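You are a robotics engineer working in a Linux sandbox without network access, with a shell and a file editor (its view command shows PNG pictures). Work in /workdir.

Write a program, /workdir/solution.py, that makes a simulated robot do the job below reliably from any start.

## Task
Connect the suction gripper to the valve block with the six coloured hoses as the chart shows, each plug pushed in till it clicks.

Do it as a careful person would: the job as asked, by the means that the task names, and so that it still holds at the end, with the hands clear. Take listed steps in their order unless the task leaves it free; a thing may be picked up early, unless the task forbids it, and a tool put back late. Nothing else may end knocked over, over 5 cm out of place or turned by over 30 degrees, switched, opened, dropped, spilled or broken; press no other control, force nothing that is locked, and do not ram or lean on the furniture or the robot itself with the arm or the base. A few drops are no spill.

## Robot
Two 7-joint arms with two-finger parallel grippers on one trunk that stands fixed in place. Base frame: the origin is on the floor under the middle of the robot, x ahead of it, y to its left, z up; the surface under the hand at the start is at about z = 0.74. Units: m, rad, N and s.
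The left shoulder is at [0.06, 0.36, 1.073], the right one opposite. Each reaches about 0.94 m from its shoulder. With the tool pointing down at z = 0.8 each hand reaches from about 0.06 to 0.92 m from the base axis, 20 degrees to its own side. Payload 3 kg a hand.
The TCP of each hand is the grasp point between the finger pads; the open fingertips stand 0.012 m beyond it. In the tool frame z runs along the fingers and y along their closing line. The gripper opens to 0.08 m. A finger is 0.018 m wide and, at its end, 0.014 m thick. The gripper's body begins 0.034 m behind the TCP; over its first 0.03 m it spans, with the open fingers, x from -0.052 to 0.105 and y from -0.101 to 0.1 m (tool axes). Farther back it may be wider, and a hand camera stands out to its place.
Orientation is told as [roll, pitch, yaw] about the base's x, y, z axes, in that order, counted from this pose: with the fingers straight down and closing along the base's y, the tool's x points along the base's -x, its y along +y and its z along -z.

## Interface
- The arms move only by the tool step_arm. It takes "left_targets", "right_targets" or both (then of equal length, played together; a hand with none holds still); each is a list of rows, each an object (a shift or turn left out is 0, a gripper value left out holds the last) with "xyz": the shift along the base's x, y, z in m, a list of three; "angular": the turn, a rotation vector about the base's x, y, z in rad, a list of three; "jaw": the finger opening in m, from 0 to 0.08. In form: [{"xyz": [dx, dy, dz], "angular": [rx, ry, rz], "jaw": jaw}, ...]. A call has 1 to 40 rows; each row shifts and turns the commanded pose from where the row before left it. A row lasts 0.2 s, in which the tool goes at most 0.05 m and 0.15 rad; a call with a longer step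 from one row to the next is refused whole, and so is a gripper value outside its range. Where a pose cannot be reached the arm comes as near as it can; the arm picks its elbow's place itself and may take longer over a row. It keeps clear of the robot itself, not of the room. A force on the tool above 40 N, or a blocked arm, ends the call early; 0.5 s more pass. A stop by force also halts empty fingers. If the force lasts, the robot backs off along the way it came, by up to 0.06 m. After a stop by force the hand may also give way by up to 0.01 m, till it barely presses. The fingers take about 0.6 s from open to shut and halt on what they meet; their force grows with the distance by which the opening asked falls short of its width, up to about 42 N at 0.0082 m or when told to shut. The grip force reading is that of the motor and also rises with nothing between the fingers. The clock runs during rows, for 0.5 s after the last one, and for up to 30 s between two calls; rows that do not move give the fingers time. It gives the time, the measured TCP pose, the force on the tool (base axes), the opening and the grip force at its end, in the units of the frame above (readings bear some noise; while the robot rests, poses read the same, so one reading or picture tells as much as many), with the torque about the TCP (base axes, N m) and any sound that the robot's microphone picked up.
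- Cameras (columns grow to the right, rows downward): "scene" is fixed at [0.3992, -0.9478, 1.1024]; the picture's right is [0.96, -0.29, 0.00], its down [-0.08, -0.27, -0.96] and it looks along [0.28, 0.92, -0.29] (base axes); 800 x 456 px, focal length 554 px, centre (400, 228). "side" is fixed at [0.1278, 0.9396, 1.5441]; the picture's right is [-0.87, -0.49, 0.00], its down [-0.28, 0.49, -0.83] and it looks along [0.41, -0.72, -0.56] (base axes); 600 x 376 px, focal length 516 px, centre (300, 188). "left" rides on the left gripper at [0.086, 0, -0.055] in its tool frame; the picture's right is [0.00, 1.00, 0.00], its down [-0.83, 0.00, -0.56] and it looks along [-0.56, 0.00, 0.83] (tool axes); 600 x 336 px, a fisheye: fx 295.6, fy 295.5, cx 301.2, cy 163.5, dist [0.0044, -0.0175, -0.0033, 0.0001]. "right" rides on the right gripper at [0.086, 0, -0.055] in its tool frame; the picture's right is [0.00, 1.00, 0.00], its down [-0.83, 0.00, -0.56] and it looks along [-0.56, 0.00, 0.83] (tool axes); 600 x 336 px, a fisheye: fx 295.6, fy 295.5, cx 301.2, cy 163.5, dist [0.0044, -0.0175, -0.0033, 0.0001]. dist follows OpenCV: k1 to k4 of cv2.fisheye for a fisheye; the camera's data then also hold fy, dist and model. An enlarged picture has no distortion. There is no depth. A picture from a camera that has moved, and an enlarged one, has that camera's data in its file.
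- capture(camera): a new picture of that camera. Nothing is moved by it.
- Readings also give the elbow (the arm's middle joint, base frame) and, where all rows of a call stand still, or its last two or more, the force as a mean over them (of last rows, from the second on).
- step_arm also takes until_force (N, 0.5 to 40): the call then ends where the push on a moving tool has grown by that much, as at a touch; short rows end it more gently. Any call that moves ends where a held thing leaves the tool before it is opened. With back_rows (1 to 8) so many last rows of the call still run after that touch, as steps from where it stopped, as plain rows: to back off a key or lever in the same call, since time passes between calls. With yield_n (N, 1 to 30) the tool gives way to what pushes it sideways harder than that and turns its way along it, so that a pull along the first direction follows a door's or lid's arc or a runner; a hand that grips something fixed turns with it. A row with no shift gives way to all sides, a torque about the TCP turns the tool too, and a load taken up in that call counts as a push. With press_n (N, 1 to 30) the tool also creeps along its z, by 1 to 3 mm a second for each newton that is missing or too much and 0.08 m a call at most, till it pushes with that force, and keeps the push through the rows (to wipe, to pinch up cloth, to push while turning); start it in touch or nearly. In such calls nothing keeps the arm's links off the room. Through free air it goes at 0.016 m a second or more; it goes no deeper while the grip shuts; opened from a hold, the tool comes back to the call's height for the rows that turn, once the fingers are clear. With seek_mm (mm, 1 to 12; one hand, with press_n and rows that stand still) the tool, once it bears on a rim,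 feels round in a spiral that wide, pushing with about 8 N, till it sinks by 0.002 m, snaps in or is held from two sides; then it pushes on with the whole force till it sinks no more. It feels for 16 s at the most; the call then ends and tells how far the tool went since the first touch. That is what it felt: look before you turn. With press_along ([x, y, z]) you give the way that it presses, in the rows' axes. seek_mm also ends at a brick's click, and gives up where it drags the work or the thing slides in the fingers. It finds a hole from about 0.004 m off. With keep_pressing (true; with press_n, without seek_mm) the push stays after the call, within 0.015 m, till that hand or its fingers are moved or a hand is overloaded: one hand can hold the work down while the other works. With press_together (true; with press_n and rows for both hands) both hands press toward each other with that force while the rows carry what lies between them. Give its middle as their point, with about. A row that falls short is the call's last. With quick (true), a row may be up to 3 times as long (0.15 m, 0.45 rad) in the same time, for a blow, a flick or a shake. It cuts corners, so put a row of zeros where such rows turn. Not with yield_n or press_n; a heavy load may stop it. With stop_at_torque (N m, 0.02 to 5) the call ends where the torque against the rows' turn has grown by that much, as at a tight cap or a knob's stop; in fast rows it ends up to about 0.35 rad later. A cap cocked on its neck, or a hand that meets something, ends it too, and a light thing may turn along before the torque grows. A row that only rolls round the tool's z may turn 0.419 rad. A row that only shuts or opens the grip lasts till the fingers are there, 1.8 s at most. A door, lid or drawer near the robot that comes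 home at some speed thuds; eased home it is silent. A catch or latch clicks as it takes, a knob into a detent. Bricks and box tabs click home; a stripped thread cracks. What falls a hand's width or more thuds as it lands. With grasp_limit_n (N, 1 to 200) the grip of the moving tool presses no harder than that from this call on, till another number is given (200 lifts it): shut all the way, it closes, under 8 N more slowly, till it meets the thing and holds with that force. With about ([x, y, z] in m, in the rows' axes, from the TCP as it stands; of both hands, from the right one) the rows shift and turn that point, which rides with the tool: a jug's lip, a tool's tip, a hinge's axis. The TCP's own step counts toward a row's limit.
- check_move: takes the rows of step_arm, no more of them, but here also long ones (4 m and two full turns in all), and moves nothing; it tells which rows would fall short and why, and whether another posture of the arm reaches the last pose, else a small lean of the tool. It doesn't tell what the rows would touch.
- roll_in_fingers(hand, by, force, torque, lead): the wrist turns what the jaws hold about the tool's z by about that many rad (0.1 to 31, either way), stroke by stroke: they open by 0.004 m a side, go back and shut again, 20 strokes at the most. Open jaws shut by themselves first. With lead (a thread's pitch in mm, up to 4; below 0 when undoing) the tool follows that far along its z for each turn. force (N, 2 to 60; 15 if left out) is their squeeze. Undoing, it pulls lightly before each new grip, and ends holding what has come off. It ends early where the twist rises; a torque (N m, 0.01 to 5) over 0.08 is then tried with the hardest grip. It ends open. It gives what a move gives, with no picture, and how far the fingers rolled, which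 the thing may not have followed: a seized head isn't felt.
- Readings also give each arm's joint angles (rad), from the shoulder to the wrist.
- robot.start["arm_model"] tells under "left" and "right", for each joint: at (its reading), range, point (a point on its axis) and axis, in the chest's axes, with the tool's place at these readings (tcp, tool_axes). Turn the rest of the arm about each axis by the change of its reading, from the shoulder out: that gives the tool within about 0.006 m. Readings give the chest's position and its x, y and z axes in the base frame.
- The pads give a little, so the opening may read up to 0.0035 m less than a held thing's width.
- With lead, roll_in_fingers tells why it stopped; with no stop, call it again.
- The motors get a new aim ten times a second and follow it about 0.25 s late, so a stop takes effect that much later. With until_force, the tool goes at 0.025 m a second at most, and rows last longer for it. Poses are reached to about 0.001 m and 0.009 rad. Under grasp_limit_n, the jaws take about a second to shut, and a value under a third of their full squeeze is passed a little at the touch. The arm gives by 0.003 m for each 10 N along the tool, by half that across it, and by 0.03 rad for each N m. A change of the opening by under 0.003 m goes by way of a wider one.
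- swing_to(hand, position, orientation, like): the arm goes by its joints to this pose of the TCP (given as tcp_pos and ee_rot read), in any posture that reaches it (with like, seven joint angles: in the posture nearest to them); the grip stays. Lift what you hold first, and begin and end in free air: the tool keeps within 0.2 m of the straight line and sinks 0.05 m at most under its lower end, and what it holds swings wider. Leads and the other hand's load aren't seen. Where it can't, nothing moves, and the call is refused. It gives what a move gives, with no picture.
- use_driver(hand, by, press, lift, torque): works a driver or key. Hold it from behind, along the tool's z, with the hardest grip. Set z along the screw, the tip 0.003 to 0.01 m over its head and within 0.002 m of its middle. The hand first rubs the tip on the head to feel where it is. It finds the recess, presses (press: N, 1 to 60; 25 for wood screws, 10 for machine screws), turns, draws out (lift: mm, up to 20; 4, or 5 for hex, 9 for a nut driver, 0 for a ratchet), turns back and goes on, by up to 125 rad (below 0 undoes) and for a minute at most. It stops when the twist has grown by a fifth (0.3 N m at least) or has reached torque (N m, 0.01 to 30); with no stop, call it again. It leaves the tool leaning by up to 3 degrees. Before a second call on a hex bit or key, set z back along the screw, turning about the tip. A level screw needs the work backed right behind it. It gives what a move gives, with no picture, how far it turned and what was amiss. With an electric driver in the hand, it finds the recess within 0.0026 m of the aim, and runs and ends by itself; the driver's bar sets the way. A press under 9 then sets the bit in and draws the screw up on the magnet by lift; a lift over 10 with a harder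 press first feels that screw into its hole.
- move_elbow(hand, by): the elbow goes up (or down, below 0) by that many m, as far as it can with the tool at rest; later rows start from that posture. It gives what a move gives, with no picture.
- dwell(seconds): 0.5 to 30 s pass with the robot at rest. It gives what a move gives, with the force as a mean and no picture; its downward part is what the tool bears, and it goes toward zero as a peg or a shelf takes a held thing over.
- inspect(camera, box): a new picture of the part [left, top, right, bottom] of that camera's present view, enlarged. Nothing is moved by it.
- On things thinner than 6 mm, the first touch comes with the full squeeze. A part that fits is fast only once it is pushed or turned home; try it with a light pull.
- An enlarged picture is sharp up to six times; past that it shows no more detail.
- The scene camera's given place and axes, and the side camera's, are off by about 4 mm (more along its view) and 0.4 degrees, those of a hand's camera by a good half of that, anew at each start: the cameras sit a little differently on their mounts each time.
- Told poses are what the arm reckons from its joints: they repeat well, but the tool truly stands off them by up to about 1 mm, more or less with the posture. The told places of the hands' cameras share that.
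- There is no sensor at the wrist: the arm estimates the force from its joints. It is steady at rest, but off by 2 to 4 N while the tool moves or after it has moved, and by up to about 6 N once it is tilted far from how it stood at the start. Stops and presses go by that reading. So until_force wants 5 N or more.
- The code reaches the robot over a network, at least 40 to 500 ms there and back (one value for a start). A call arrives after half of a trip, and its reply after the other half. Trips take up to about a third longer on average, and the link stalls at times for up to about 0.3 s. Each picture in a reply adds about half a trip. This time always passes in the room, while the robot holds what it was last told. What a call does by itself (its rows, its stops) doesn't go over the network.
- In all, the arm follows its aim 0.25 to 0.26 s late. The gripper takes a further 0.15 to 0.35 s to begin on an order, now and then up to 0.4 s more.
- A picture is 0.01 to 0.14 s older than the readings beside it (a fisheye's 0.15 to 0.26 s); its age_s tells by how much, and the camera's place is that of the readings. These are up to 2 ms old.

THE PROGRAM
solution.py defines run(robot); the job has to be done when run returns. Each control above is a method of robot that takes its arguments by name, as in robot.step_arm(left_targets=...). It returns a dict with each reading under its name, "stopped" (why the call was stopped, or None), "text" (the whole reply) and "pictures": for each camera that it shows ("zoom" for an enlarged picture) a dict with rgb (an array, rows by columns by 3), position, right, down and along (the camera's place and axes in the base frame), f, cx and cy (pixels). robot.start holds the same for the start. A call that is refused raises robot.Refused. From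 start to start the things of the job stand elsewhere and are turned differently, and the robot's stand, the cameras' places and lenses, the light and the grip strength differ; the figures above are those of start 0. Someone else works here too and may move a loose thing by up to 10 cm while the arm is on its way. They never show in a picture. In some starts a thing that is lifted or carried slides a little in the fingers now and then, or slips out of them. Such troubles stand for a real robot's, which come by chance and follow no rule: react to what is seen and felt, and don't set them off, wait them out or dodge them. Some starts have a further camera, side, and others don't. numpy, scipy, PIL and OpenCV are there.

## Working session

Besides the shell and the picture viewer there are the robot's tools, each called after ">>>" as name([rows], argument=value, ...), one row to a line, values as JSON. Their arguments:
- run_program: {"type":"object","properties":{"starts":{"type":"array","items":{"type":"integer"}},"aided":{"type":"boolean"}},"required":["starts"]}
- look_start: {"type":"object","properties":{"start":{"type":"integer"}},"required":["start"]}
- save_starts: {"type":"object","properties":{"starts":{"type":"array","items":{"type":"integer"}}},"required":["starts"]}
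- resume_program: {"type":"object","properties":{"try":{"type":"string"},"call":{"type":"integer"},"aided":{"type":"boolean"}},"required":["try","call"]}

Start 0 reads:
clock: 0.0
left_tcp_pos: [0.5155, 0.2607, 1.1191]
left_ee_rot: [0.0, 0.0, 0.0]
left_force: [0.0, 0.0, 0.0]
left_ft_torque: [0.0, 0.0, 0.0]
left_width: 0.0801
left_grip_force: 0.2
left_joint angles: [0.113, -0.281, 0.093, 2.25, 0.028, 1.171, 0.192]
left_elbow: [0.0511, 0.3532, 1.3989]
right_tcp_pos: [0.5192, -0.1754, 1.0904]
right_ee_rot: [0.0, 0.0, 0.002]
right_force: [0.0, 0.0, 0.0]
right_ft_torque: [0.0, 0.0, 0.0]
right_width: 0.0801
right_grip_force: 0.0
right_joint angles: [0.281, -0.171, 0.096, 2.213, 0.017, 1.1, 0.367]
right_elbow: [0.0839, -0.3449, 1.3981]
chest position: [0.0001, -0.0, 1.073]
chest axes: [[1.0, 0.0, 0.0], [0.0, 1.0, 0.0], [0.0, 0.0, 1.0]]
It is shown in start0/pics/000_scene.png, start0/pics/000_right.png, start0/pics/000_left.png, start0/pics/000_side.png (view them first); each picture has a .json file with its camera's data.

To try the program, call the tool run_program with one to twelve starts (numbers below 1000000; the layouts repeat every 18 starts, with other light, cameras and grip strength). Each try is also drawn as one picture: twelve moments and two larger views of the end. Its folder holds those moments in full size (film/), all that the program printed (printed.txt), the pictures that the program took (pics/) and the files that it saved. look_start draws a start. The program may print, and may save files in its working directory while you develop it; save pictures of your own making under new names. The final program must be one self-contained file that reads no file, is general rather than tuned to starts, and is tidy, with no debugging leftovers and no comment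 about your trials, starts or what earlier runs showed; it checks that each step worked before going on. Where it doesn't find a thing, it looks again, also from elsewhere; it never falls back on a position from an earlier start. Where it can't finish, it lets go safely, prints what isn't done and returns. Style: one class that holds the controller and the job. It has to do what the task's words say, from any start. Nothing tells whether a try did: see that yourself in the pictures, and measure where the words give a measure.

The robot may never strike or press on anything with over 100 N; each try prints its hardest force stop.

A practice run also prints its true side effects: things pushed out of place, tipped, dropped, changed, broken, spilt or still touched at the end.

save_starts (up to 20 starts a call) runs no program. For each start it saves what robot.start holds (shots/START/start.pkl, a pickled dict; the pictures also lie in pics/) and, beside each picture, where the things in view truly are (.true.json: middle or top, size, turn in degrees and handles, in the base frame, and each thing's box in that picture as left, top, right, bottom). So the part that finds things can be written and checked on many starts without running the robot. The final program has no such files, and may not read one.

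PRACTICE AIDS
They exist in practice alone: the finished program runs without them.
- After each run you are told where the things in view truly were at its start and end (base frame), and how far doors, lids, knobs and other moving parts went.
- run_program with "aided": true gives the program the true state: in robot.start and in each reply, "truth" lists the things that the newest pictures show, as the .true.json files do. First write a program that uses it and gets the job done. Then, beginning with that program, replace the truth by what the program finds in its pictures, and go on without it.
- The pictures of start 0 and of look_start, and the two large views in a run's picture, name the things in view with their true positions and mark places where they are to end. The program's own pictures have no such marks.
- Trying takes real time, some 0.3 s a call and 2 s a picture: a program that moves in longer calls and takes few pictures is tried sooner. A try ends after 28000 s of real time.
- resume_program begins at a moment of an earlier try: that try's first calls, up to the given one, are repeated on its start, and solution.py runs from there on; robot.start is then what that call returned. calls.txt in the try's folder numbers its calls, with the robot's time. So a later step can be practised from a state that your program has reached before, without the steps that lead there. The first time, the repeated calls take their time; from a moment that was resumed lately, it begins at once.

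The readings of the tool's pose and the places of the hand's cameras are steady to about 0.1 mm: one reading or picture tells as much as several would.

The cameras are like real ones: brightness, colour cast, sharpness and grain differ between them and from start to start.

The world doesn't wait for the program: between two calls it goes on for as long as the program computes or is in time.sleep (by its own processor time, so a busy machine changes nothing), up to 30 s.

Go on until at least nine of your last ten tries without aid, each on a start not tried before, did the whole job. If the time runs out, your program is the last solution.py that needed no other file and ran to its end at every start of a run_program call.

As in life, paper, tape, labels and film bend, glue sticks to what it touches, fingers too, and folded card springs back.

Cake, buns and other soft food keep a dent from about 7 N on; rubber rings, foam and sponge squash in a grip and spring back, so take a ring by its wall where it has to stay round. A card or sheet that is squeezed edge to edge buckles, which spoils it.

```bash
cd /workdir; ls -laR . | head -50; cat start0/pics/*.json; nproc; free -g; python3 -V; pip list 2>/dev/null
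```

```text
.:
total 16
drwxr-xr-x  4 agent agent 4096 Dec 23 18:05 .
drwxr-xr-x 22 root  root  4096 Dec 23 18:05 ..
drwxr-xr-x  2 agent agent 4096 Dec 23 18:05 pics
drwxr-xr-x  3 agent agent 4096 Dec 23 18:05 start0

./pics:
total 8
drwxr-xr-x 2 agent agent 4096 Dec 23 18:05 .
drwxr-xr-x 4 agent agent 4096 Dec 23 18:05 ..

./start0:
total 12
drwxr-xr-x 3 agent agent 4096 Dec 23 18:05 .
drwxr-xr-x 4 agent agent 4096 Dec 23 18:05 ..
drwxr-xr-x 2 agent agent 4096 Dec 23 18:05 pics

./start0/pics:
total 1528
drwxr-xr-x 2 agent agent   4096 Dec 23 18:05 .
drwxr-xr-x 3 agent agent   4096 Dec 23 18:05 ..
-rw-r--r-- 1 agent agent    272 Jan  1  1970 000_left.json
-rw-r--r-- 1 agent agent 329164 Jan  1  1970 000_left.png
-rw-r--r-- 1 agent agent    272 Jan  1  1970 000_right.json
-rw-r--r-- 1 agent agent 320276 Jan  1  1970 000_right.png
-rw-r--r-- 1 agent agent    199 Jan  1  1970 000_scene.json
-rw-r--r-- 1 agent agent 568416 Jan  1  1970 000_scene.png
-rw-r--r-- 1 agent agent    194 Jan  1  1970 000_side.json
-rw-r--r-- 1 agent agent 314221 Jan  1  1970 000_side.png
{"position": [0.4303, 0.2606, 1.1733], "right": [-0.0001, 1.0, 0.0004], "down": [0.8273, -0.0001, 0.5617], "along": [0.5617, 0.0004, -0.8273], "f": 295.6, "cx": 301.2, "cy": 163.5, "fy": 295.5, "dist": [0.0044, -0.0175, -0.0033, 0.0001], "model": "fisheye", "age_s": 0.23}{"position": [0.4344, -0.1757, 1.145], "right": [-0.0006, 1.0, 0.0002], "down": [0.8272, 0.0004, 0.5619], "along": [0.5619, 0.0005, -0.8272], "f": 295.6, "cx": 301.2, "cy": 163.5, "fy": 295.5, "dist": [0.0044, -0.0175, -0.0033, 0.0001], "model": "fisheye", "age_s": 0.189}{"position": [0.3992, -0.9478, 1.1024], "right": [0.9571, -0.2898, 0.0], "down": [-0.0828, -0.2732, -0.9584], "along": [0.2778, 0.9172, -0.2855], "f": 554.4, "cx": 400.0, "cy": 228.0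, "age_s": 0.108}{"position": [0.1278, 0.9396, 1.5441], "right": [-0.87, -0.493, 0.0], "down": [-0.2782, 0.491, -0.8256], "along": [0.407, -0.7183, -0.5643], "f": 516.5, "cx": 300.0, "cy": 188.0, "age_s": 0.121}2
               total        used        free      shared  buff/cache   available
Mem:               3           0           3           0           0           3
Swap:              0           0           0
Python 3.13.15
```

View /workdir/start0/pics/000_scene.png

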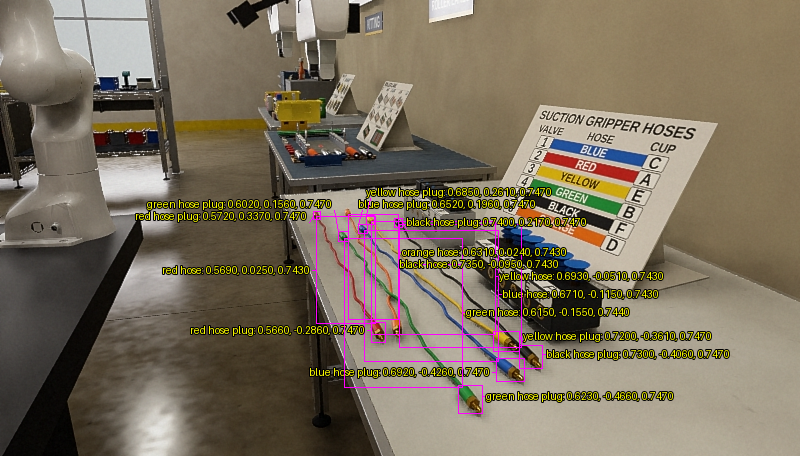

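View /workdir/start0/pics/000_right.png

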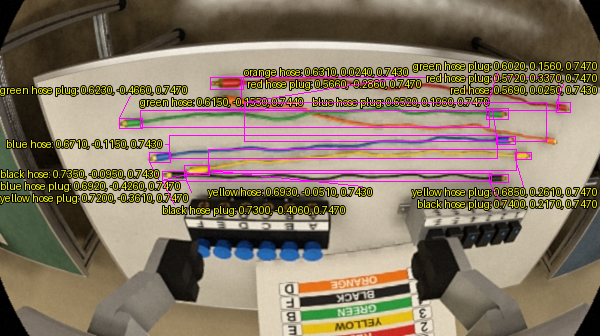

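View /workdir/start0/pics/000_left.png

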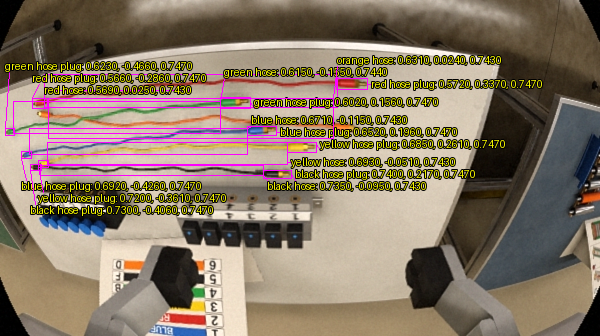

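View /workdir/start0/pics/000_side.png

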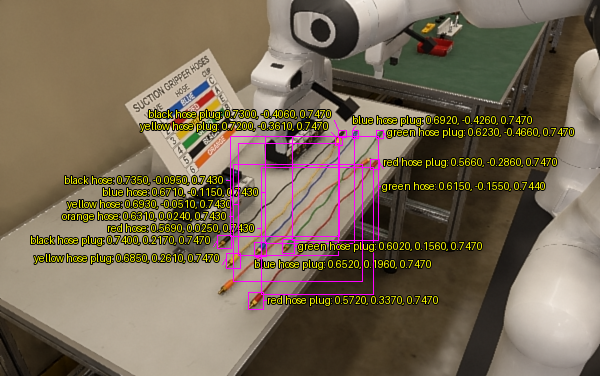

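>>> save_starts(starts=[0,1,2,3,4,5,6,7,8,9,10,11,12,13,14,15,16,17])

```text
shots/0: start.pkl, pics/000_scene.true.json, pics/000_right.true.json, pics/000_left.true.json, pics/000_side.true.json
shots/1: start.pkl, pics/000_scene.true.json, pics/000_right.true.json, pics/000_left.true.json, pics/000_side.true.json
shots/2: start.pkl, pics/000_scene.true.json, pics/000_right.true.json, pics/000_left.true.json, pics/000_side.true.json
shots/3: start.pkl, pics/000_scene.true.json, pics/000_right.true.json, pics/000_left.true.json, pics/000_side.true.json
shots/4: start.pkl, pics/000_scene.true.json, pics/000_right.true.json, pics/000_left.true.json, pics/000_side.true.json
shots/5: start.pkl, pics/000_scene.true.json, pics/000_right.true.json, pics/000_left.true.json, pics/000_side.true.json
shots/6: start.pkl, pics/000_scene.true.json, pics/000_right.true.json, pics/000_left.true.json, pics/000_side.true.json
shots/7: start.pkl, pics/000_scene.true.json, pics/000_right.true.json, pics/000_left.true.json, pics/000_side.true.json
shots/8: start.pkl, pics/000_scene.true.json, pics/000_right.true.json, pics/000_left.true.json, pics/000_side.true.json
shots/9: start.pkl, pics/000_scene.true.json, pics/000_right.true.json, pics/000_left.true.json, pics/000_side.true.json
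shots/10: start.pkl, pics/000_scene.true.json, pics/000_right.true.json, pics/000_left.true.json, pics/000_side.true.json
shots/11: start.pkl, pics/000_scene.true.json, pics/000_right.true.json, pics/000_left.true.json, pics/000_side.true.json
shots/12: start.pkl, pics/000_scene.true.json, pics/000_right.true.json, pics/000_left.true.json, pics/000_side.true.json
shots/13: start.pkl, pics/000_scene.true.json, pics/000_right.true.json, pics/000_left.true.json, pics/000_side.true.json
shots/14: start.pkl, pics/000_scene.true.json, pics/000_right.true.json, pics/000_left.true.json, pics/000_side.true.json
shots/15: start.pkl, pics/000_scene.true.json, pics/000_right.true.json, pics/000_left.true.json, pics/000_side.true.json
shots/16: start.pkl, pics/000_scene.true.json, pics/000_right.true.json, pics/000_left.true.json, pics/000_side.true.json
shots/17: start.pkl, pics/000_scene.true.json, pics/000_right.true.json, pics/000_left.true.json, pics/000_side.true.json
```

```bash
cd /workdir; ls shots/0 shots/0/pics; cat shots/0/pics/000_scene.true.json; echo; python3 -c "
import pickle
s=pickle.load(open('shots/0/start.pkl','rb'))
for k,v in s.items():
    if k=='pictures':
        for c,p in v.items(): print(c,{a:(b if a!='rgb' else b.shape) for a,b in p.items()})
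    else: print(k,repr(v))
"; python3 -c "import numpy,scipy,cv2,PIL;print(numpy.__version__,scipy.__version__,cv2.__version__,PIL.__version__)"; fc-list | head
```

```text
shots/0:
pics
start.pkl

shots/0/pics:
000_left.json
000_left.png
000_left.true.json
000_right.json
000_right.png
000_right.true.json
000_scene.json
000_scene.png
000_scene.true.json
000_side.json
000_side.png
000_side.true.json
{"time_s": 0.0, "things": [{"name": "blue hose", "centre": [0.671, -0.115, 0.743], "corners": [[0.689, -0.404, 0.747], [0.689, -0.404, 0.747], [0.654, 0.175, 0.747], [0.654, 0.175, 0.747]], "top_z": 0.747, "box": [364, 230, 498, 361]}, {"name": "blue hose plug", "centre": [0.652, 0.196, 0.747], "size": [0.014, 0.014, 0.047], "yaw": -176.0, "tilt": 90, "foot_top_z": [0.74, 0.754], "box": [358, 224, 367, 233]}, {"name": "blue hose plug", "centre": [0.692, -0.426, 0.747], "size": [0.014, 0.014, 0.047], "yaw": -170.0, "tilt": 90, "foot_top_z": [0.74, 0.754], "box": [496, 358, 524, 381]}, {"name": "red hose", "centre": [0.569, 0.025, 0.743], "corners": [[0.566, -0.265, 0.747], [0.566, -0.265, 0.747], [0.572, 0.315, 0.747], [0.572, 0.315, 0.747]], "top_z": 0.747, "box": [316, 216, 375, 323]}, {"name": "red hose plug", "centre": [0.572, 0.337, 0.747], "size": [0.014, 0.014, 0.047], "yaw": 179.0, "tilt": 90, "foot_top_z": [0.74, 0.754], "box": [313, 211, 320, 219]}, {"name": "red hose plug", "centre": [0.566, -0.286, 0.747], "size": [0.014, 0.014, 0.047], "yaw": 179.0, "tilt": 90, "foot_top_z": [0.74, 0.754], "box": [371, 322, 385, 342]}, {"name": "yellow hose", "centre": [0.693, -0.051, 0.743], "corners": [[0.716, -0.34, 0.747], [0.716, -0.34, 0.747], [0.685, 0.239, 0.747], [0.685, 0.239, 0.747]], "top_z": 0.747, "box": [371, 221, 495, 334]}, {"name": "yellow hose plug", "centre": [0.685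, 0.261, 0.747], "size": [0.014, 0.014, 0.047], "yaw": -179.0, "tilt": 90, "foot_top_z": [0.74, 0.754], "box": [366, 215, 374, 224]}, {"name": "yellow hose plug", "centre": [0.72, -0.361, 0.747], "size": [0.014, 0.014, 0.047], "yaw": -170.0, "tilt": 90, "foot_top_z": [0.74, 0.754], "box": [493, 331, 519, 351]}, {"name": "green hose", "centre": [0.615, -0.155, 0.744], "corners": [[0.622, -0.445, 0.746], [0.622, -0.445, 0.746], [0.603, 0.134, 0.746], [0.603, 0.134, 0.746]], "top_z": 0.748, "box": [344, 238, 462, 387]}, {"name": "green hose plug", "centre": [0.602, 0.156, 0.747], "size": [0.014, 0.014, 0.047], "yaw": -177.0, "tilt": 90, "foot_top_z": [0.739, 0.755], "box": [338, 231, 348, 241]}, {"name": "green hose plug", "centre": [0.623, -0.466, 0.747], "size": [0.014, 0.014, 0.047], "yaw": -178.0, "tilt": 90, "foot_top_z": [0.739, 0.755], "box": [458, 385, 482, 413]}, {"name": "black hose", "centre": [0.735, -0.095, 0.743], "corners": [[0.731, -0.385, 0.747], [0.731, -0.385, 0.747], [0.74, 0.196, 0.747], [0.74, 0.196, 0.747]], "top_z": 0.747, "box": [399, 224, 521, 347]}, {"name": "black hose plug", "centre": [0.74, 0.217, 0.747], "size": [0.014, 0.014, 0.047], "yaw": 179.0, "tilt": 90, "foot_top_z": [0.74, 0.754], "box": [394, 218, 402, 227]}, {"name": "black hose plug", "centre": [0.73, -0.406, 0.747], "size": [0.014, 0.014, 0.047], "yaw": 179.0, "tilt": 90, "foot_top_z": [0.74, 0.754], "box": [519, 345, 542, 368]}, {"name": "orange hose", "centre": [0.631, 0.024, 0.743], "corners": [[0.598, -0.263, 0.747], [0.647, 0.313, 0.747], [0.647, 0.313, 0.747], [0.598, -0.263, 0.747]], "top_z": 0.747, "box": [348, 214, 398, 319]}]}
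stopped None
text 'clock: 0.0\nleft_tcp_pos: [0.5155, 0.2607, 1.1191]\nleft_ee_rot: [0.0, 0.0, 0.0]\nleft_force: [0.0, 0.0, 0.0]\nleft_ft_torque: [0.0, 0.0, 0.0]\nleft_width: 0.0801\nleft_grip_force: 0.2\nleft_joint angles: [0.113, -0.281, 0.093, 2.25, 0.028, 1.171, 0.192]\nleft_elbow: [0.0511, 0.3532, 1.3989]\nright_tcp_pos: [0.5192, -0.1754, 1.0904]\nright_ee_rot: [0.0, 0.0, 0.002]\nright_force: [0.0, 0.0, 0.0]\nright_ft_torque: [0.0, 0.0, 0.0]\nright_width: 0.0801\nright_grip_force: 0.0\nright_joint angles: [0.281, -0.171, 0.096, 2.213, 0.017, 1.1, 0.367]\nright_elbow: [0.0839, -0.3449, 1.3981]\nchest position: [0.0001, -0.0, 1.073]\nchest axes: [[1.0, 0.0, 0.0], [0.0, 1.0, 0.0], [0.0, 0.0, 1.0]]'
clock 0.0
left_tcp_pos [0.5155, 0.2607, 1.1191]
left_ee_rot [0.0, 0.0, 0.0]
left_force [0.0, 0.0, 0.0]
left_ft_torque [0.0, 0.0, 0.0]
left_width 0.0801
left_grip_force 0.2
left_joint angles [0.113, -0.281, 0.093, 2.25, 0.028, 1.171, 0.192]
left_elbow [0.0511, 0.3532, 1.3989]
right_tcp_pos [0.5192, -0.1754, 1.0904]
right_ee_rot [0.0, 0.0, 0.002]
right_force [0.0, 0.0, 0.0]
right_ft_torque [0.0, 0.0, 0.0]
right_width 0.0801
right_grip_force 0.0
right_joint angles [0.281, -0.171, 0.096, 2.213, 0.017, 1.1, 0.367]
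right_elbow [0.0839, -0.3449, 1.3981]
chest position [0.0001, -0.0, 1.073]
chest axes [[1.0, 0.0, 0.0], [0.0, 1.0, 0.0], [0.0, 0.0, 1.0]]
scene {'position': array([ 0.3992, -0.9478,  1.1024]), 'right': array([ 0.9571, -0.2898,  0.    ]), 'down': array([-0.0828, -0.2732, -0.9584]), 'along': array([ 0.2778,  0.9172, -0.2855]), 'f': 554.4, 'cx': 400.0, 'cy': 228.0, 'age_s': 0.108, 'rgb': (456, 800, 3)}
right {'position': array([ 0.4344, -0.1757,  1.145 ]), 'right': array([-6.e-04,  1.e+00,  2.e-04]), 'down': array([8.272e-01, 4.000e-04, 5.619e-01]), 'along': array([ 5.619e-01,  5.000e-04, -8.272e-01]), 'f': 295.6, 'cx': 301.2, 'cy': 163.5, 'fy': 295.5, 'dist': array([ 0.0044, -0.0175, -0.0033,  0.0001]), 'model': 'fisheye', 'age_s': 0.189, 'rgb': (336, 600, 3)}
left {'position': array([0.4303, 0.2606, 1.1733]), 'right': array([-1.e-04,  1.e+00,  4.e-04]), 'down': array([ 8.273e-01, -1.000e-04,  5.617e-01]), 'along': array([ 5.617e-01,  4.000e-04, -8.273e-01]), 'f': 295.6, 'cx': 301.2, 'cy': 163.5, 'fy': 295.5, 'dist': array([ 0.0044, -0.0175, -0.0033,  0.0001]), 'model': 'fisheye', 'age_s': 0.23, 'rgb': (336, 600, 3)}
side {'position': array([0.1278, 0.9396, 1.5441]), 'right': array([-0.87 , -0.493,  0.   ]), 'down': array([-0.2782,  0.491 , -0.8256]), 'along': array([ 0.407 , -0.7183, -0.5643]), 'f': 516.5, 'cx': 300.0, 'cy': 188.0, 'age_s': 0.121, 'rgb': (376, 600, 3)}
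arm_model {'left': {'at': [0.11397, -0.2803, 0.0925, 2.24921, 0.02793, 1.17199, 0.19199], 'range': [[-2.86234, 2.86234], [-1.72788, 1.72788], [-2.86234, 2.86234], [0.10472, 3.03687], [-2.86234, 2.86234], [-0.57596, 3.12414], [-3.64774, 2.07694]], 'point': [[0.06, 0.36, 0.0], [0.06, 0.36, 0.0], [-0.0269, 0.3699, 0.3037], [0.0507, 0.3534, 0.3264], [0.429, 0.2775, 0.2532], [0.429, 0.2775, 0.2532], [0.5154, 0.2607, 0.1461]], 'axis': [[0.0, 0.0, -1.0], [0.1137, 0.9935, 0.0], [0.2749, -0.0315, -0.961], [0.2014, 0.9792, 0.0256], [-0.9045, 0.1759, 0.3886], [0.1908, 0.9816, -0.0002], [0.0003, 0.0002, 1.0]], 'slides': [False, False, False, False, False, False, False], 'tcp': [0.5154, 0.2607, 0.0461], 'tool_axes': [[-1.0, -0.0001, 0.0003], [-0.0001, 1.0, -0.0002], [-0.0003, -0.0002, -1.0]]}, 'right': {'at': [0.2817, -0.17157, 0.09599, 2.2136, 0.0178, 1.09938, 0.36704], 'range': [[-2.86234, 2.86234], [-1.72788, 1.72788], [-2.86234, 2.86234], [0.10472, 3.03687], [-2.86234, 2.86234], [-0.57596, 3.12414], [-3.64774, 2.07694]], 'point': [[0.06, -0.36, 0.0], [0.06, -0.36, 0.0], [0.0082, -0.375, 0.3114], [0.0837, -0.3449, 0.3254], [0.4373, -0.207, 0.2243], [0.4373, -0.207, 0.2243], [0.5194, -0.1754, 0.1173]], 'axis': [[0.0, 0.0, 1.0], [-0.278, 0.9606, 0.0], [-0.164, -0.0475, 0.9853], [-0.3674, 0.9299, -0.0164], [0.8311, 0.3204, -0.4546], [-0.3599, 0.933, -0.0005], [-0.0002, -0.0006, -1.0]], 'slides': [False, False, False, False, False, False, False], 'tcp': [0.5193, -0.1755, 0.0173], 'tool_axes': [[-1.0, -0.0011, 0.0002], [-0.0011, 1.0, -0.0006], [-0.0002, -0.0006, -1.0]]}}
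2.3.5 1.16.1 4.12.0 12.3.0bash: fc-list: command not found
```

View /workdir/shots/0/pics/000_scene.png

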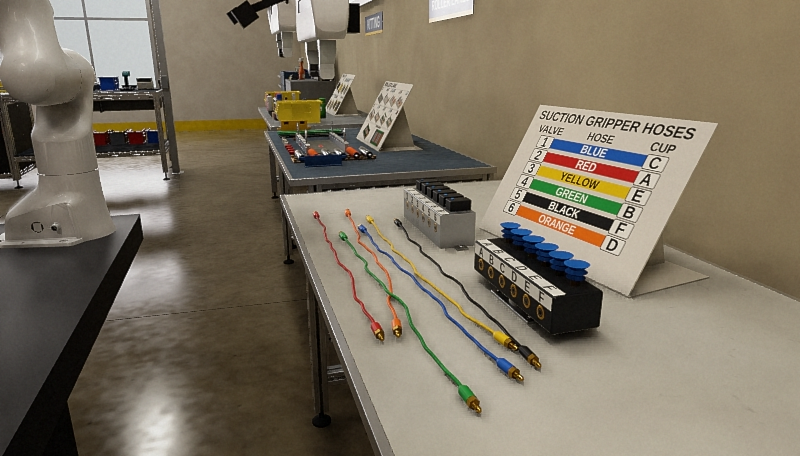

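```bash
cd /workdir; mkdir -p v; cat > montage.py <<'E'
import sys,cv2,numpy as np
def montage(files,cols,out,scale=1.0,labels=None):
    ims=[cv2.imread(f) if isinstance(f,str) else f for f in files]
    ims=[cv2.resize(i,None,fx=scale,fy=scale,interpolation=cv2.INTER_AREA if scale<1 else cv2.INTER_CUBIC) for i in ims]
    h=max(i.shape[0] for i in ims);w=max(i.shape[1] for i in ims)
    rows=(len(ims)+cols-1)//cols
    M=np.zeros((rows*h,cols*w,3),np.uint8)
    for k,i in enumerate(ims):
        i=i.copy()
        if labels: cv2.putText(i,str(labels[k]),(4,16),0,0.55,(0,255,255),1,cv2.LINE_AA)
        M[k//cols*h:k//cols*h+i.shape[0],k%cols*w:k%cols*w+i.shape[1]]=i
    cv2.imwrite(out,M)
E
python3 -c "
from montage import *
for a in (0,6,12):
    montage([f'shots/{i}/pics/000_scene.png' for i in range(a,a+6)],2,f'v/scene{a}.png',labels=list(range(a,a+6)))
montage([f'shots/{i}/pics/000_right.png' for i in range(0,12)],3,f'v/right.png',labels=list(range(0,12)))
montage([f'shots/{i}/pics/000_left.png' for i in range(0,12)],3,f'v/left.png',labels=list(range(0,12)))
"
```

```text
(no output)
```

View /workdir/v/scene0.png

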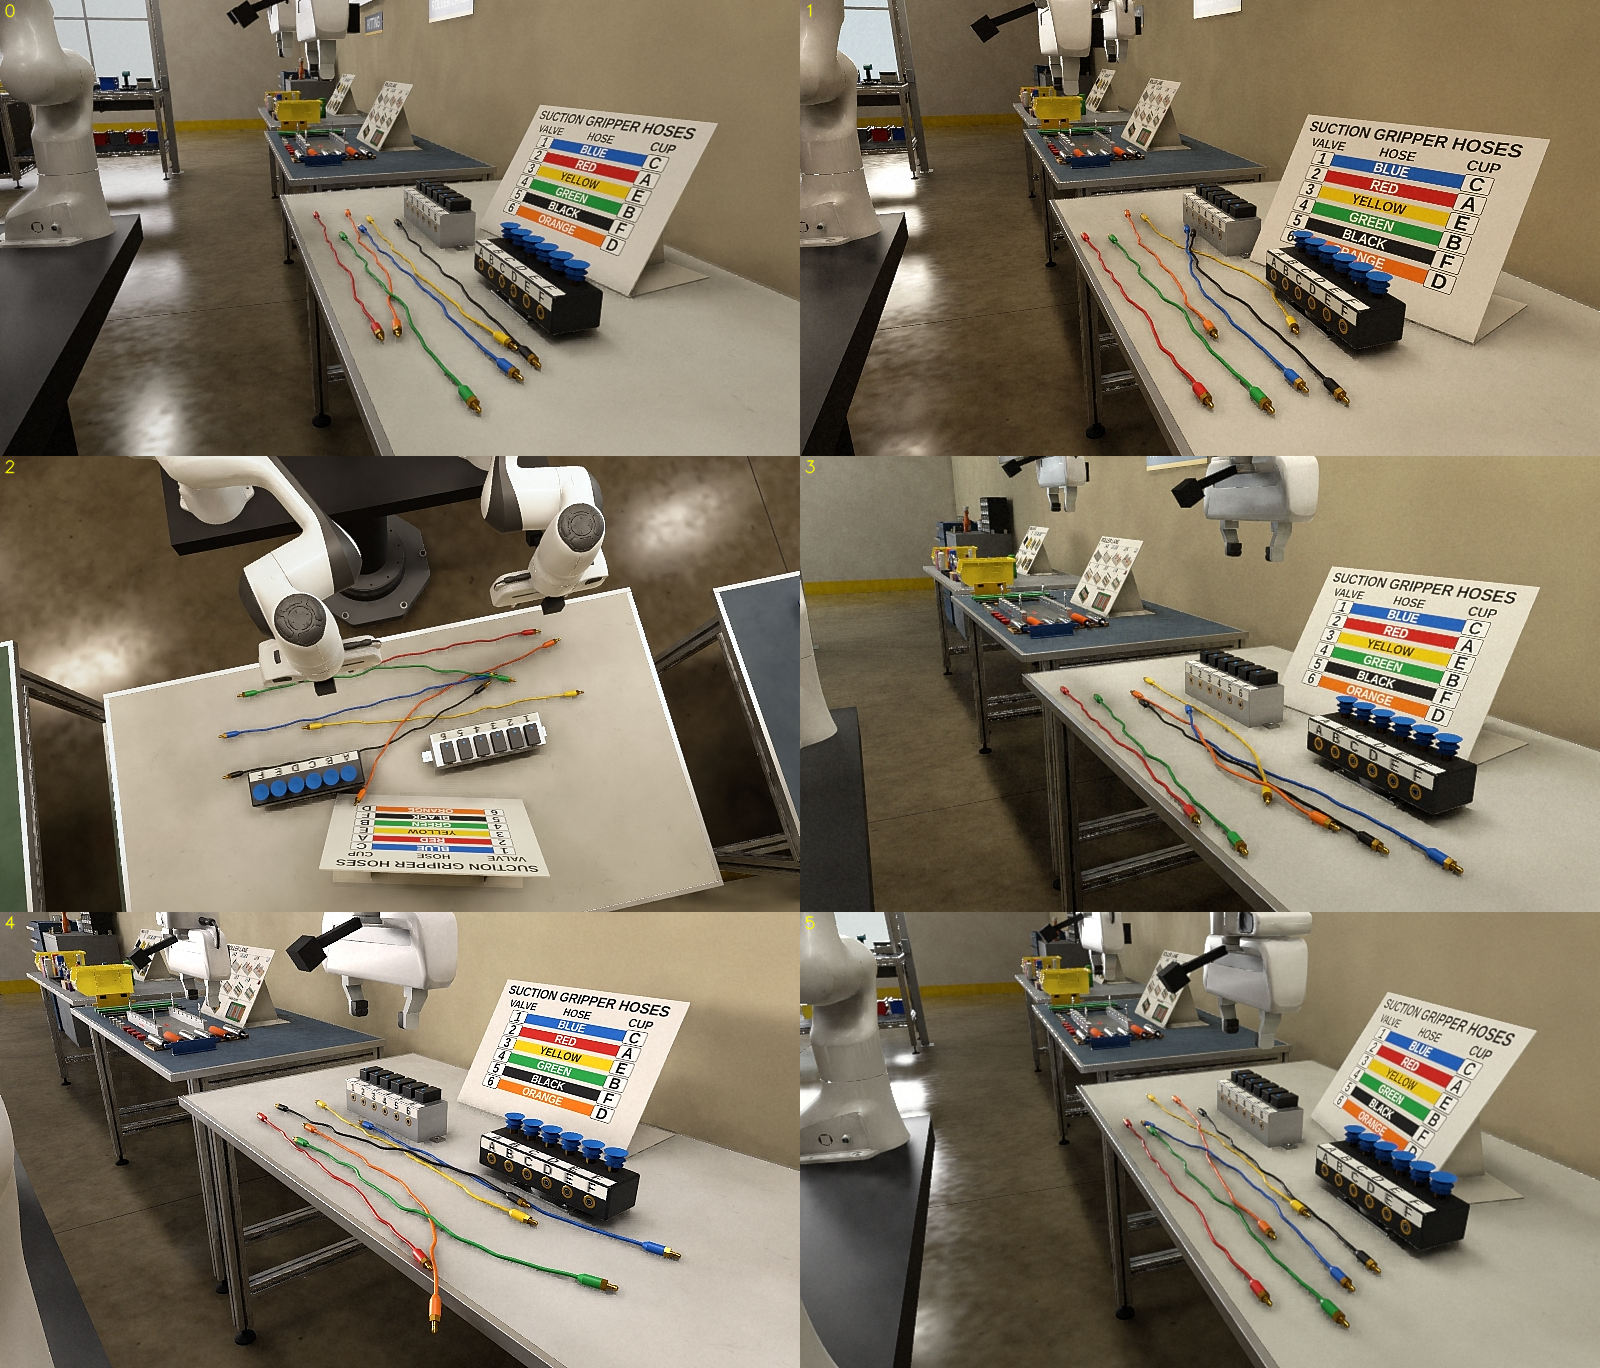

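View /workdir/v/right.png

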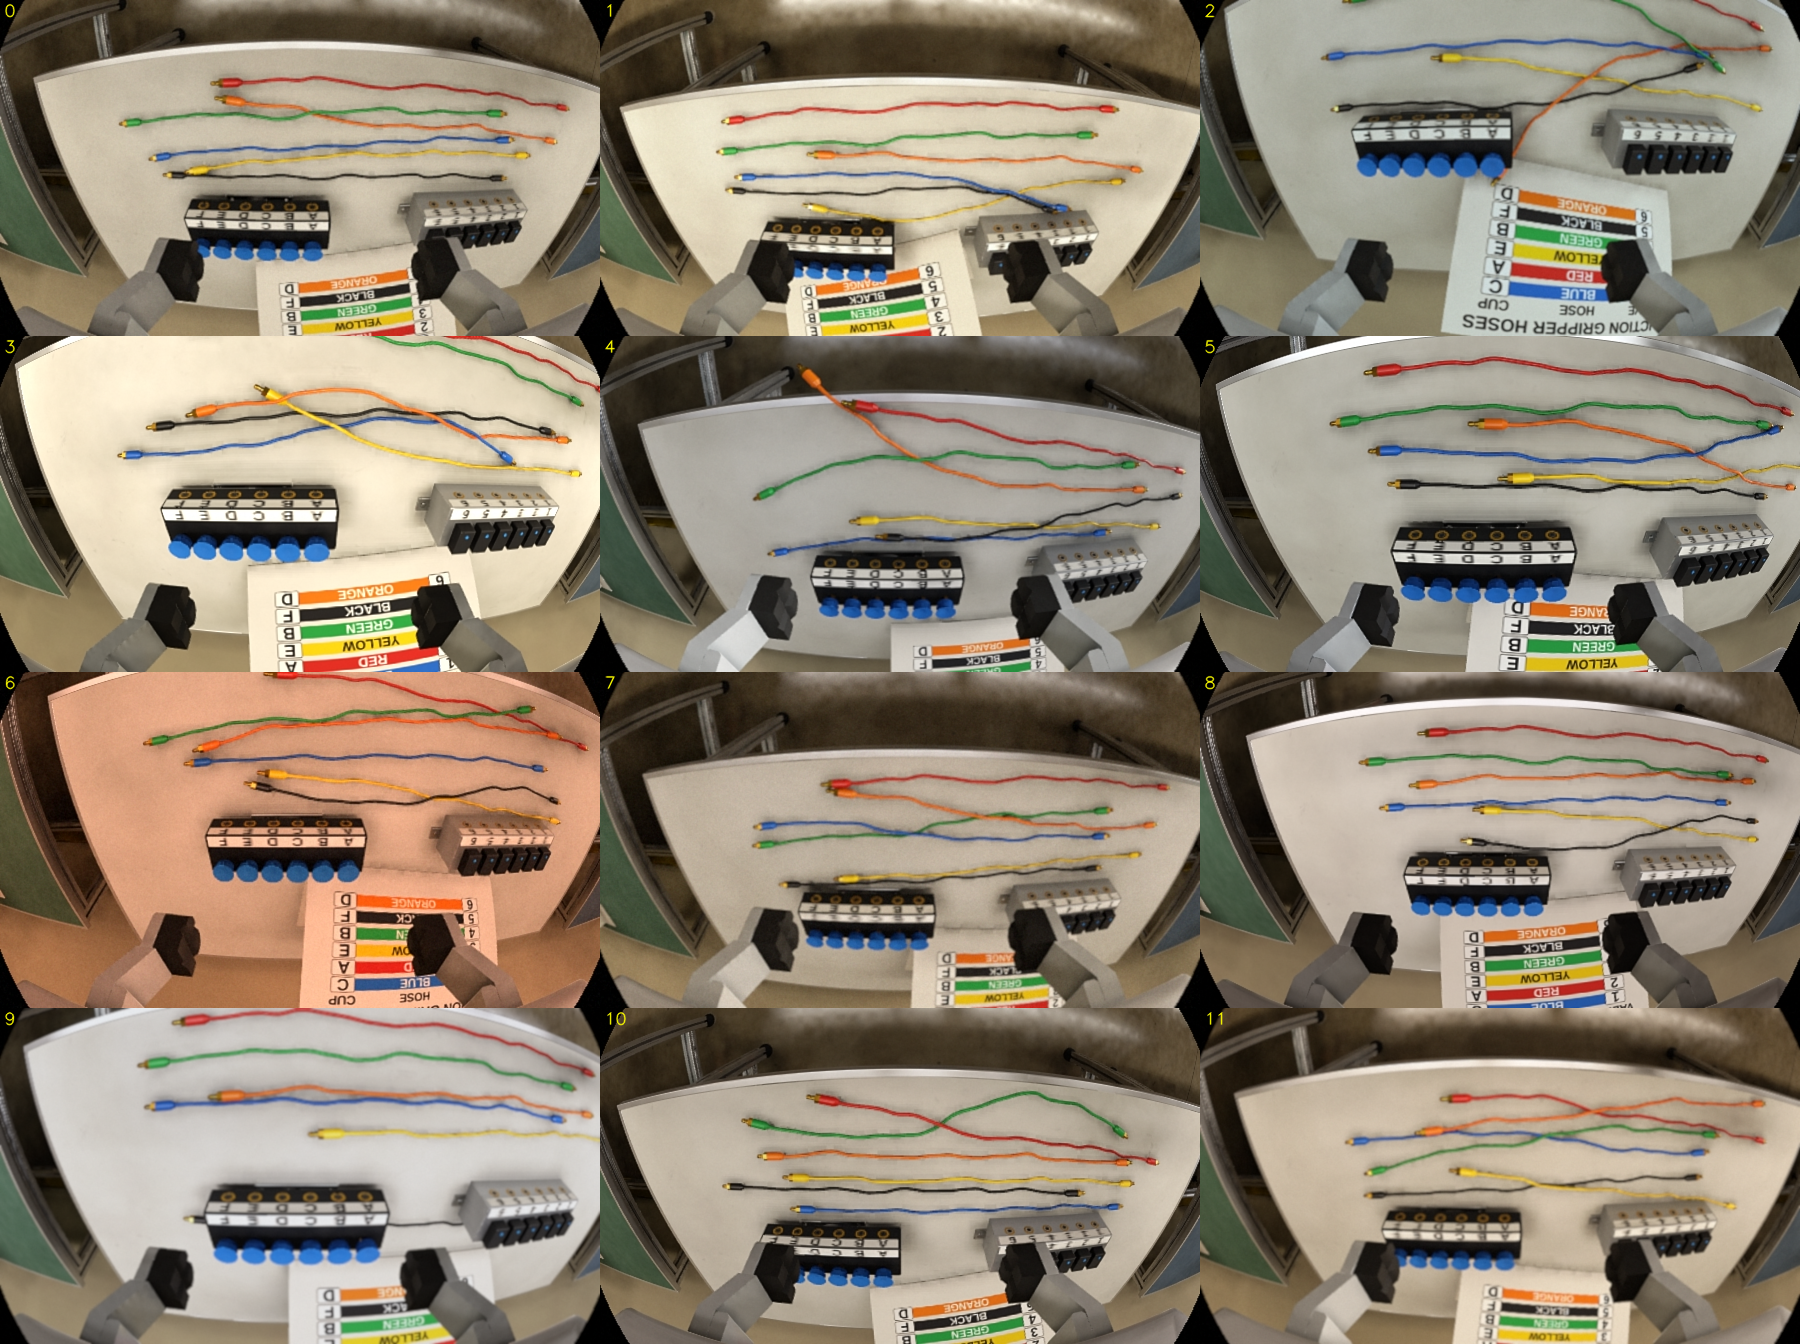

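```bash
cd /workdir; python3 -c "
from montage import *
montage([f'shots/{i}/pics/000_right.png' for i in range(12,18)]+[f'shots/{i}/pics/000_left.png' for i in range(12,18)],3,f'v/right2.png',labels=list(range(12,18))*2)
"
python3 - <<'E'
import json,glob,pickle
for s in range(18):
    seen={}
    for f in glob.glob(f'/workdir/shots/{s}/pics/*.true.json'):
        for t in json.load(open(f))['things']:
            seen[(t['name'],tuple(t['centre']))]=t
    st=pickle.load(open(f'/workdir/shots/{s}/start.pkl','rb'))
    print(s,st['left_tcp_pos'],st['right_tcp_pos'],st['chest position'],st['chest axes'][0], list(st['pictures']))
    names=set(k[0] for k in seen if 'hose' not in k[0])
    if names: print(names)
    print('   ', '; '.join(f"{k[0].split()[0]} {k[1]} {t['yaw']:.0f} {t['tilt']}" for k,t in sorted(seen.items()) if 'plug' in k[0]))
E
```

```text
0 [0.5155, 0.2607, 1.1191] [0.5192, -0.1754, 1.0904] [0.0001, -0.0, 1.073] [1.0, 0.0, 0.0] ['scene', 'right', 'left', 'side']
    black (0.73, -0.406, 0.747) 179 90; black (0.74, 0.217, 0.747) 179 90; blue (0.652, 0.196, 0.747) -176 90; blue (0.692, -0.426, 0.747) -170 90; green (0.602, 0.156, 0.747) -177 90; green (0.623, -0.466, 0.747) -178 90; red (0.566, -0.286, 0.747) 179 90; red (0.572, 0.337, 0.747) 179 90; yellow (0.685, 0.261, 0.747) -179 90; yellow (0.72, -0.361, 0.747) -170 90
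1 [0.6428, 0.225, 1.1073] [0.4688, -0.221, 1.0783] [-0.0001, 0.0, 1.0729] [1.0, -0.0004, 0.0] ['scene', 'right', 'left', 'side']
    black (0.709, -0.534, 0.747) 178 90; black (0.763, 0.078, 0.747) 158 88; blue (0.676, -0.5, 0.747) -179 90; blue (0.759, 0.11, 0.747) 163 89; green (0.591, 0.102, 0.747) -177 90; green (0.621, -0.521, 0.747) -177 90; red (0.539, 0.134, 0.747) -178 90; red (0.563, -0.489, 0.747) -178 90; yellow (0.695, 0.23, 0.747) -179 90; yellow (0.744, -0.377, 0.747) 165 90
2 [0.5952, 0.2721, 1.0696] [0.6709, -0.1497, 1.1248] [0.0001, -0.0001, 1.0729] [1.0, -0.0004, 0.0] ['scene', 'right', 'left', 'side']
    black (0.682, 0.182, 0.747) -156 90; black (0.763, -0.426, 0.747) -177 90; blue (0.657, 0.202, 0.747) -176 87; blue (0.669, -0.421, 0.747) 180 90; green (0.582, -0.365, 0.747) -180 90; green (0.675, 0.243, 0.749) 158 80; red (0.563, -0.293, 0.747) 179 90; red (0.574, 0.331, 0.747) 175 90; yellow (0.69, -0.23, 0.747) 176 90; yellow (0.741, 0.39, 0.747) 176 90
3 [0.5652, 0.3951, 1.1221] [0.6334, -0.1785, 1.069] [0.0001, 0.0001, 1.0729] [1.0, -0.0004, 0.0] ['scene', 'right', 'left', 'side']
    black (0.662, 0.241, 0.747) 179 90; black (0.676, -0.382, 0.747) -179 90; blue (0.718, -0.448, 0.747) 178 90; blue (0.721, 0.162, 0.747) 157 87; green (0.538, -0.309, 0.747) 172 90; green (0.592, 0.311, 0.747) 175 90; red (0.525, -0.223, 0.747) 173 90; red (0.55, 0.399, 0.747) 179 90; yellow (0.641, -0.22, 0.747) 150 89; yellow (0.738, 0.384, 0.747) -178 90
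4 [0.4686, 0.2478, 1.0187] [0.501, -0.2302, 1.0562] [0.0001, -0.0001, 1.073] [1.0, -0.0004, 0.0] ['scene', 'right', 'left', 'side']
    black (0.657, 0.363, 0.747) -172 89; black (0.741, -0.251, 0.747) 176 88; blue (0.744, 0.161, 0.747) -176 90; blue (0.784, -0.459, 0.747) -165 90; green (0.594, 0.162, 0.747) -174 90; green (0.657, -0.45, 0.747) -157 90; red (0.523, -0.285, 0.747) 166 90; red (0.596, 0.333, 0.747) 175 90; yellow (0.707, -0.291, 0.747) -176 90; yellow (0.738, 0.33, 0.747) 177 90
5 [0.521, 0.2189, 1.0626] [0.5953, -0.2308, 1.0272] [0.0001, 0.0001, 1.0731] [1.0, -0.0004, 0.0] ['scene', 'right', 'left', 'side']
    black (0.709, -0.363, 0.747) 178 90; black (0.729, 0.26, 0.747) 178 90; blue (0.594, 0.229, 0.747) -160 90; blue (0.658, -0.381, 0.747) 179 90; green (0.591, 0.192, 0.747) -175 90; green (0.614, -0.431, 0.747) -178 90; red (0.555, -0.368, 0.747) 180 90; red (0.557, 0.255, 0.747) 180 90; yellow (0.655, 0.406, 0.747) -176 90; yellow (0.701, -0.212, 0.747) -177 90
6 [0.5535, 0.3484, 1.0591] [0.6151, -0.2292, 1.1168] [-0.0, -0.0001, 1.073] [1.0, -0.0004, 0.0] ['scene', 'right', 'left', 'side']
    black (0.722, -0.299, 0.747) 165 90; black (0.728, 0.315, 0.747) 171 90; blue (0.662, 0.229, 0.747) -178 90; blue (0.679, -0.394, 0.747) -178 90; green (0.556, 0.155, 0.747) -163 88; green (0.636, -0.461, 0.747) -175 90; red (0.55, -0.259, 0.747) 176 90; red (0.593, 0.362, 0.747) 177 90; yellow (0.702, -0.276, 0.747) -8 92; yellow (0.778, 0.342, 0.747) -7 92
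7 [0.5545, 0.3514, 1.0806] [0.5144, -0.1397, 1.0885] [0.0001, 0.0, 1.073] [1.0, -0.0004, 0.0] ['scene', 'right', 'left', 'side']
    black (0.786, 0.261, 0.747) -177 90; black (0.818, -0.361, 0.747) -177 90; blue (0.682, -0.375, 0.747) -175 90; blue (0.705, 0.245, 0.747) -177 90; green (0.648, 0.227, 0.747) -174 90; green (0.721, -0.39, 0.747) -174 90; red (0.587, 0.384, 0.747) -178 90; red (0.609, -0.239, 0.747) -179 90; yellow (0.755, 0.377, 0.747) -176 90; yellow (0.798, -0.244, 0.747) -176 90
8 [0.5721, 0.2936, 1.0914] [0.5395, -0.2149, 1.1108] [-0.0001, -0.0001, 1.0732] [1.0, 0.0, 0.0] ['scene', 'right', 'left', 'side']
    black (0.703, 0.349, 0.747) 178 90; black (0.751, -0.261, 0.747) 172 90; blue (0.662, 0.226, 0.747) -178 90; blue (0.68, -0.397, 0.747) -178 90; green (0.596, -0.416, 0.747) 179 90; green (0.603, 0.207, 0.747) -178 90; red (0.557, -0.312, 0.747) 180 90; red (0.557, 0.311, 0.747) 180 90; yellow (0.688, -0.236, 0.747) 177 90; yellow (0.753, 0.383, 0.747) 177 90
9 [0.536, 0.2425, 1.0331] [0.6039, -0.2519, 1.0339] [0.0001, 0.0, 1.073] [1.0, 0.0, 0.0] ['scene', 'right', 'left', 'side']
    black (0.848, -0.423, 0.747) 177 90; black (0.881, 0.199, 0.747) 177 90; blue (0.646, -0.436, 0.747) -180 90; blue (0.646, 0.187, 0.747) -180 90; green (0.585, 0.189, 0.747) -180 90; green (0.587, -0.434, 0.747) -180 90; red (0.54, -0.377, 0.747) 179 90; red (0.547, 0.246, 0.747) 179 90; yellow (0.673, 0.407, 0.747) -178 90; yellow (0.692, -0.216, 0.747) -178 90
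10 [0.5683, 0.3267, 1.081] [0.4988, -0.1292, 1.0638] [-0.0001, -0.0, 1.0729] [1.0, 0.0, 0.0] ['scene', 'right', 'left', 'side']
    black (0.699, -0.432, 0.747) 178 90; black (0.717, 0.191, 0.747) 178 90; blue (0.747, -0.303, 0.747) 179 90; blue (0.758, 0.32, 0.747) 179 90; green (0.578, -0.349, 0.747) 163 90; green (0.588, 0.249, 0.747) 157 90; red (0.548, -0.236, 0.747) 166 90; red (0.645, 0.377, 0.747) 172 90; yellow (0.679, -0.301, 0.747) 178 90; yellow (0.698, 0.322, 0.747) 178 90
11 [0.5638, 0.3, 1.0171] [0.5025, -0.1659, 1.0977] [0.0, 0.0, 1.0732] [1.0, -0.0004, 0.0] ['scene', 'right', 'left', 'side']
    black (0.71, 0.216, 0.747) -176 90; black (0.748, -0.406, 0.747) -176 90; blue (0.632, -0.411, 0.747) -177 90; blue (0.652, 0.21, 0.747) -174 90; green (0.614, 0.224, 0.747) 178 90; green (0.694, -0.391, 0.747) -166 90; red (0.566, -0.233, 0.747) -180 90; red (0.617, 0.387, 0.747) 175 90; yellow (0.695, -0.231, 0.747) 172 90; yellow (0.797, 0.383, 0.747) 167 90
12 [0.4881, 0.3097, 1.0413] [0.5796, -0.2061, 1.1252] [0.0, 0.0001, 1.0729] [1.0, -0.0004, 0.0] ['scene', 'right', 'left', 'side']
    black (0.729, 0.249, 0.747) -178 90; black (0.746, -0.373, 0.747) -178 90; blue (0.743, 0.328, 0.747) -173 90; blue (0.758, -0.294, 0.747) 179 90; green (0.587, 0.182, 0.747) -169 90; green (0.648, -0.436, 0.747) -177 90; red (0.543, -0.343, 0.747) 170 90; red (0.66, 0.269, 0.747) 172 90; yellow (0.686, -0.308, 0.747) 177 90; yellow (0.716, 0.314, 0.747) 177 90
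13 [0.4776, 0.219, 1.0517] [0.5363, -0.1507, 1.1045] [-0.0, 0.0, 1.0729] [1.0, -0.0004, 0.0] ['scene', 'right', 'left', 'side']
    black (0.705, -0.416, 0.747) 178 90; black (0.723, 0.206, 0.747) 178 90; blue (0.666, 0.208, 0.747) -180 90; blue (0.67, -0.415, 0.747) -180 90; green (0.556, -0.436, 0.747) 176 90; green (0.598, 0.185, 0.747) 176 90; red (0.551, -0.317, 0.747) 179 90; red (0.561, 0.306, 0.747) 179 90; yellow (0.686, -0.334, 0.747) 179 90; yellow (0.698, 0.289, 0.747) 179 90
14 [0.588, 0.3549, 1.0604] [0.5835, -0.1817, 1.0737] [0.0, 0.0001, 1.0729] [1.0, -0.0004, 0.0] ['scene', 'right', 'left', 'side']
    black (0.725, 0.32, 0.747) -177 90; black (0.761, -0.302, 0.747) -177 90; blue (0.669, -0.431, 0.747) 180 90; blue (0.67, 0.192, 0.747) 179 90; green (0.542, -0.386, 0.747) 173 90; green (0.646, 0.227, 0.747) 176 90; red (0.599, 0.324, 0.747) 163 90; red (0.617, -0.282, 0.747) -164 90; yellow (0.691, 0.314, 0.747) -178 90; yellow (0.707, -0.308, 0.747) -178 90
15 [0.5662, 0.231, 1.1209] [0.5068, -0.1859, 1.0684] [0.0, 0.0, 1.073] [1.0, -0.0004, 0.0] ['scene', 'right', 'left', 'side']
    black (0.682, -0.406, 0.747) 178 90; black (0.736, 0.211, 0.747) 167 90; blue (0.629, -0.414, 0.747) -179 90; blue (0.631, 0.209, 0.747) -178 90; green (0.566, 0.303, 0.747) -177 90; green (0.595, -0.32, 0.747) -177 90; red (0.551, 0.229, 0.747) -180 90; red (0.552, -0.394, 0.747) -180 90; yellow (0.699, -0.296, 0.747) 178 90; yellow (0.716, 0.322, 0.747) 166 90
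16 [0.5889, 0.2908, 1.04] [0.4945, -0.1554, 1.1176] [0.0, -0.0, 1.0732] [1.0, -0.0004, 0.0] ['scene', 'right', 'left', 'side']
    black (0.709, 0.247, 0.747) -176 90; black (0.757, -0.374, 0.747) -176 90; blue (0.736, 0.34, 0.747) -177 90; blue (0.768, -0.282, 0.747) -177 90; green (0.557, -0.368, 0.747) 178 90; green (0.575, 0.255, 0.747) 178 90; red (0.549, -0.223, 0.747) 179 90; red (0.561, 0.4, 0.747) 179 90; yellow (0.697, 0.338, 0.747) -179 90; yellow (0.703, -0.285, 0.747) -179 90
17 [0.4883, 0.2647, 1.0645] [0.5071, -0.193, 1.1171] [0.0001, 0.0, 1.073] [1.0, -0.0004, 0.0] ['scene', 'right', 'left', 'side']
    black (0.72, 0.295, 0.747) 176 90; black (0.74, -0.323, 0.747) 175 90; blue (0.539, 0.044, 0.747) -104 87; blue (0.771, -0.45, 0.747) -178 90; green (0.575, 0.246, 0.747) 175 90; green (0.578, -0.364, 0.747) 158 90; red (0.559, -0.256, 0.747) 179 90; red (0.67, 0.353, 0.747) 176 90; yellow (0.669, -0.22, 0.747) -8 90; yellow (0.76, 0.396, 0.747) -5 91
```

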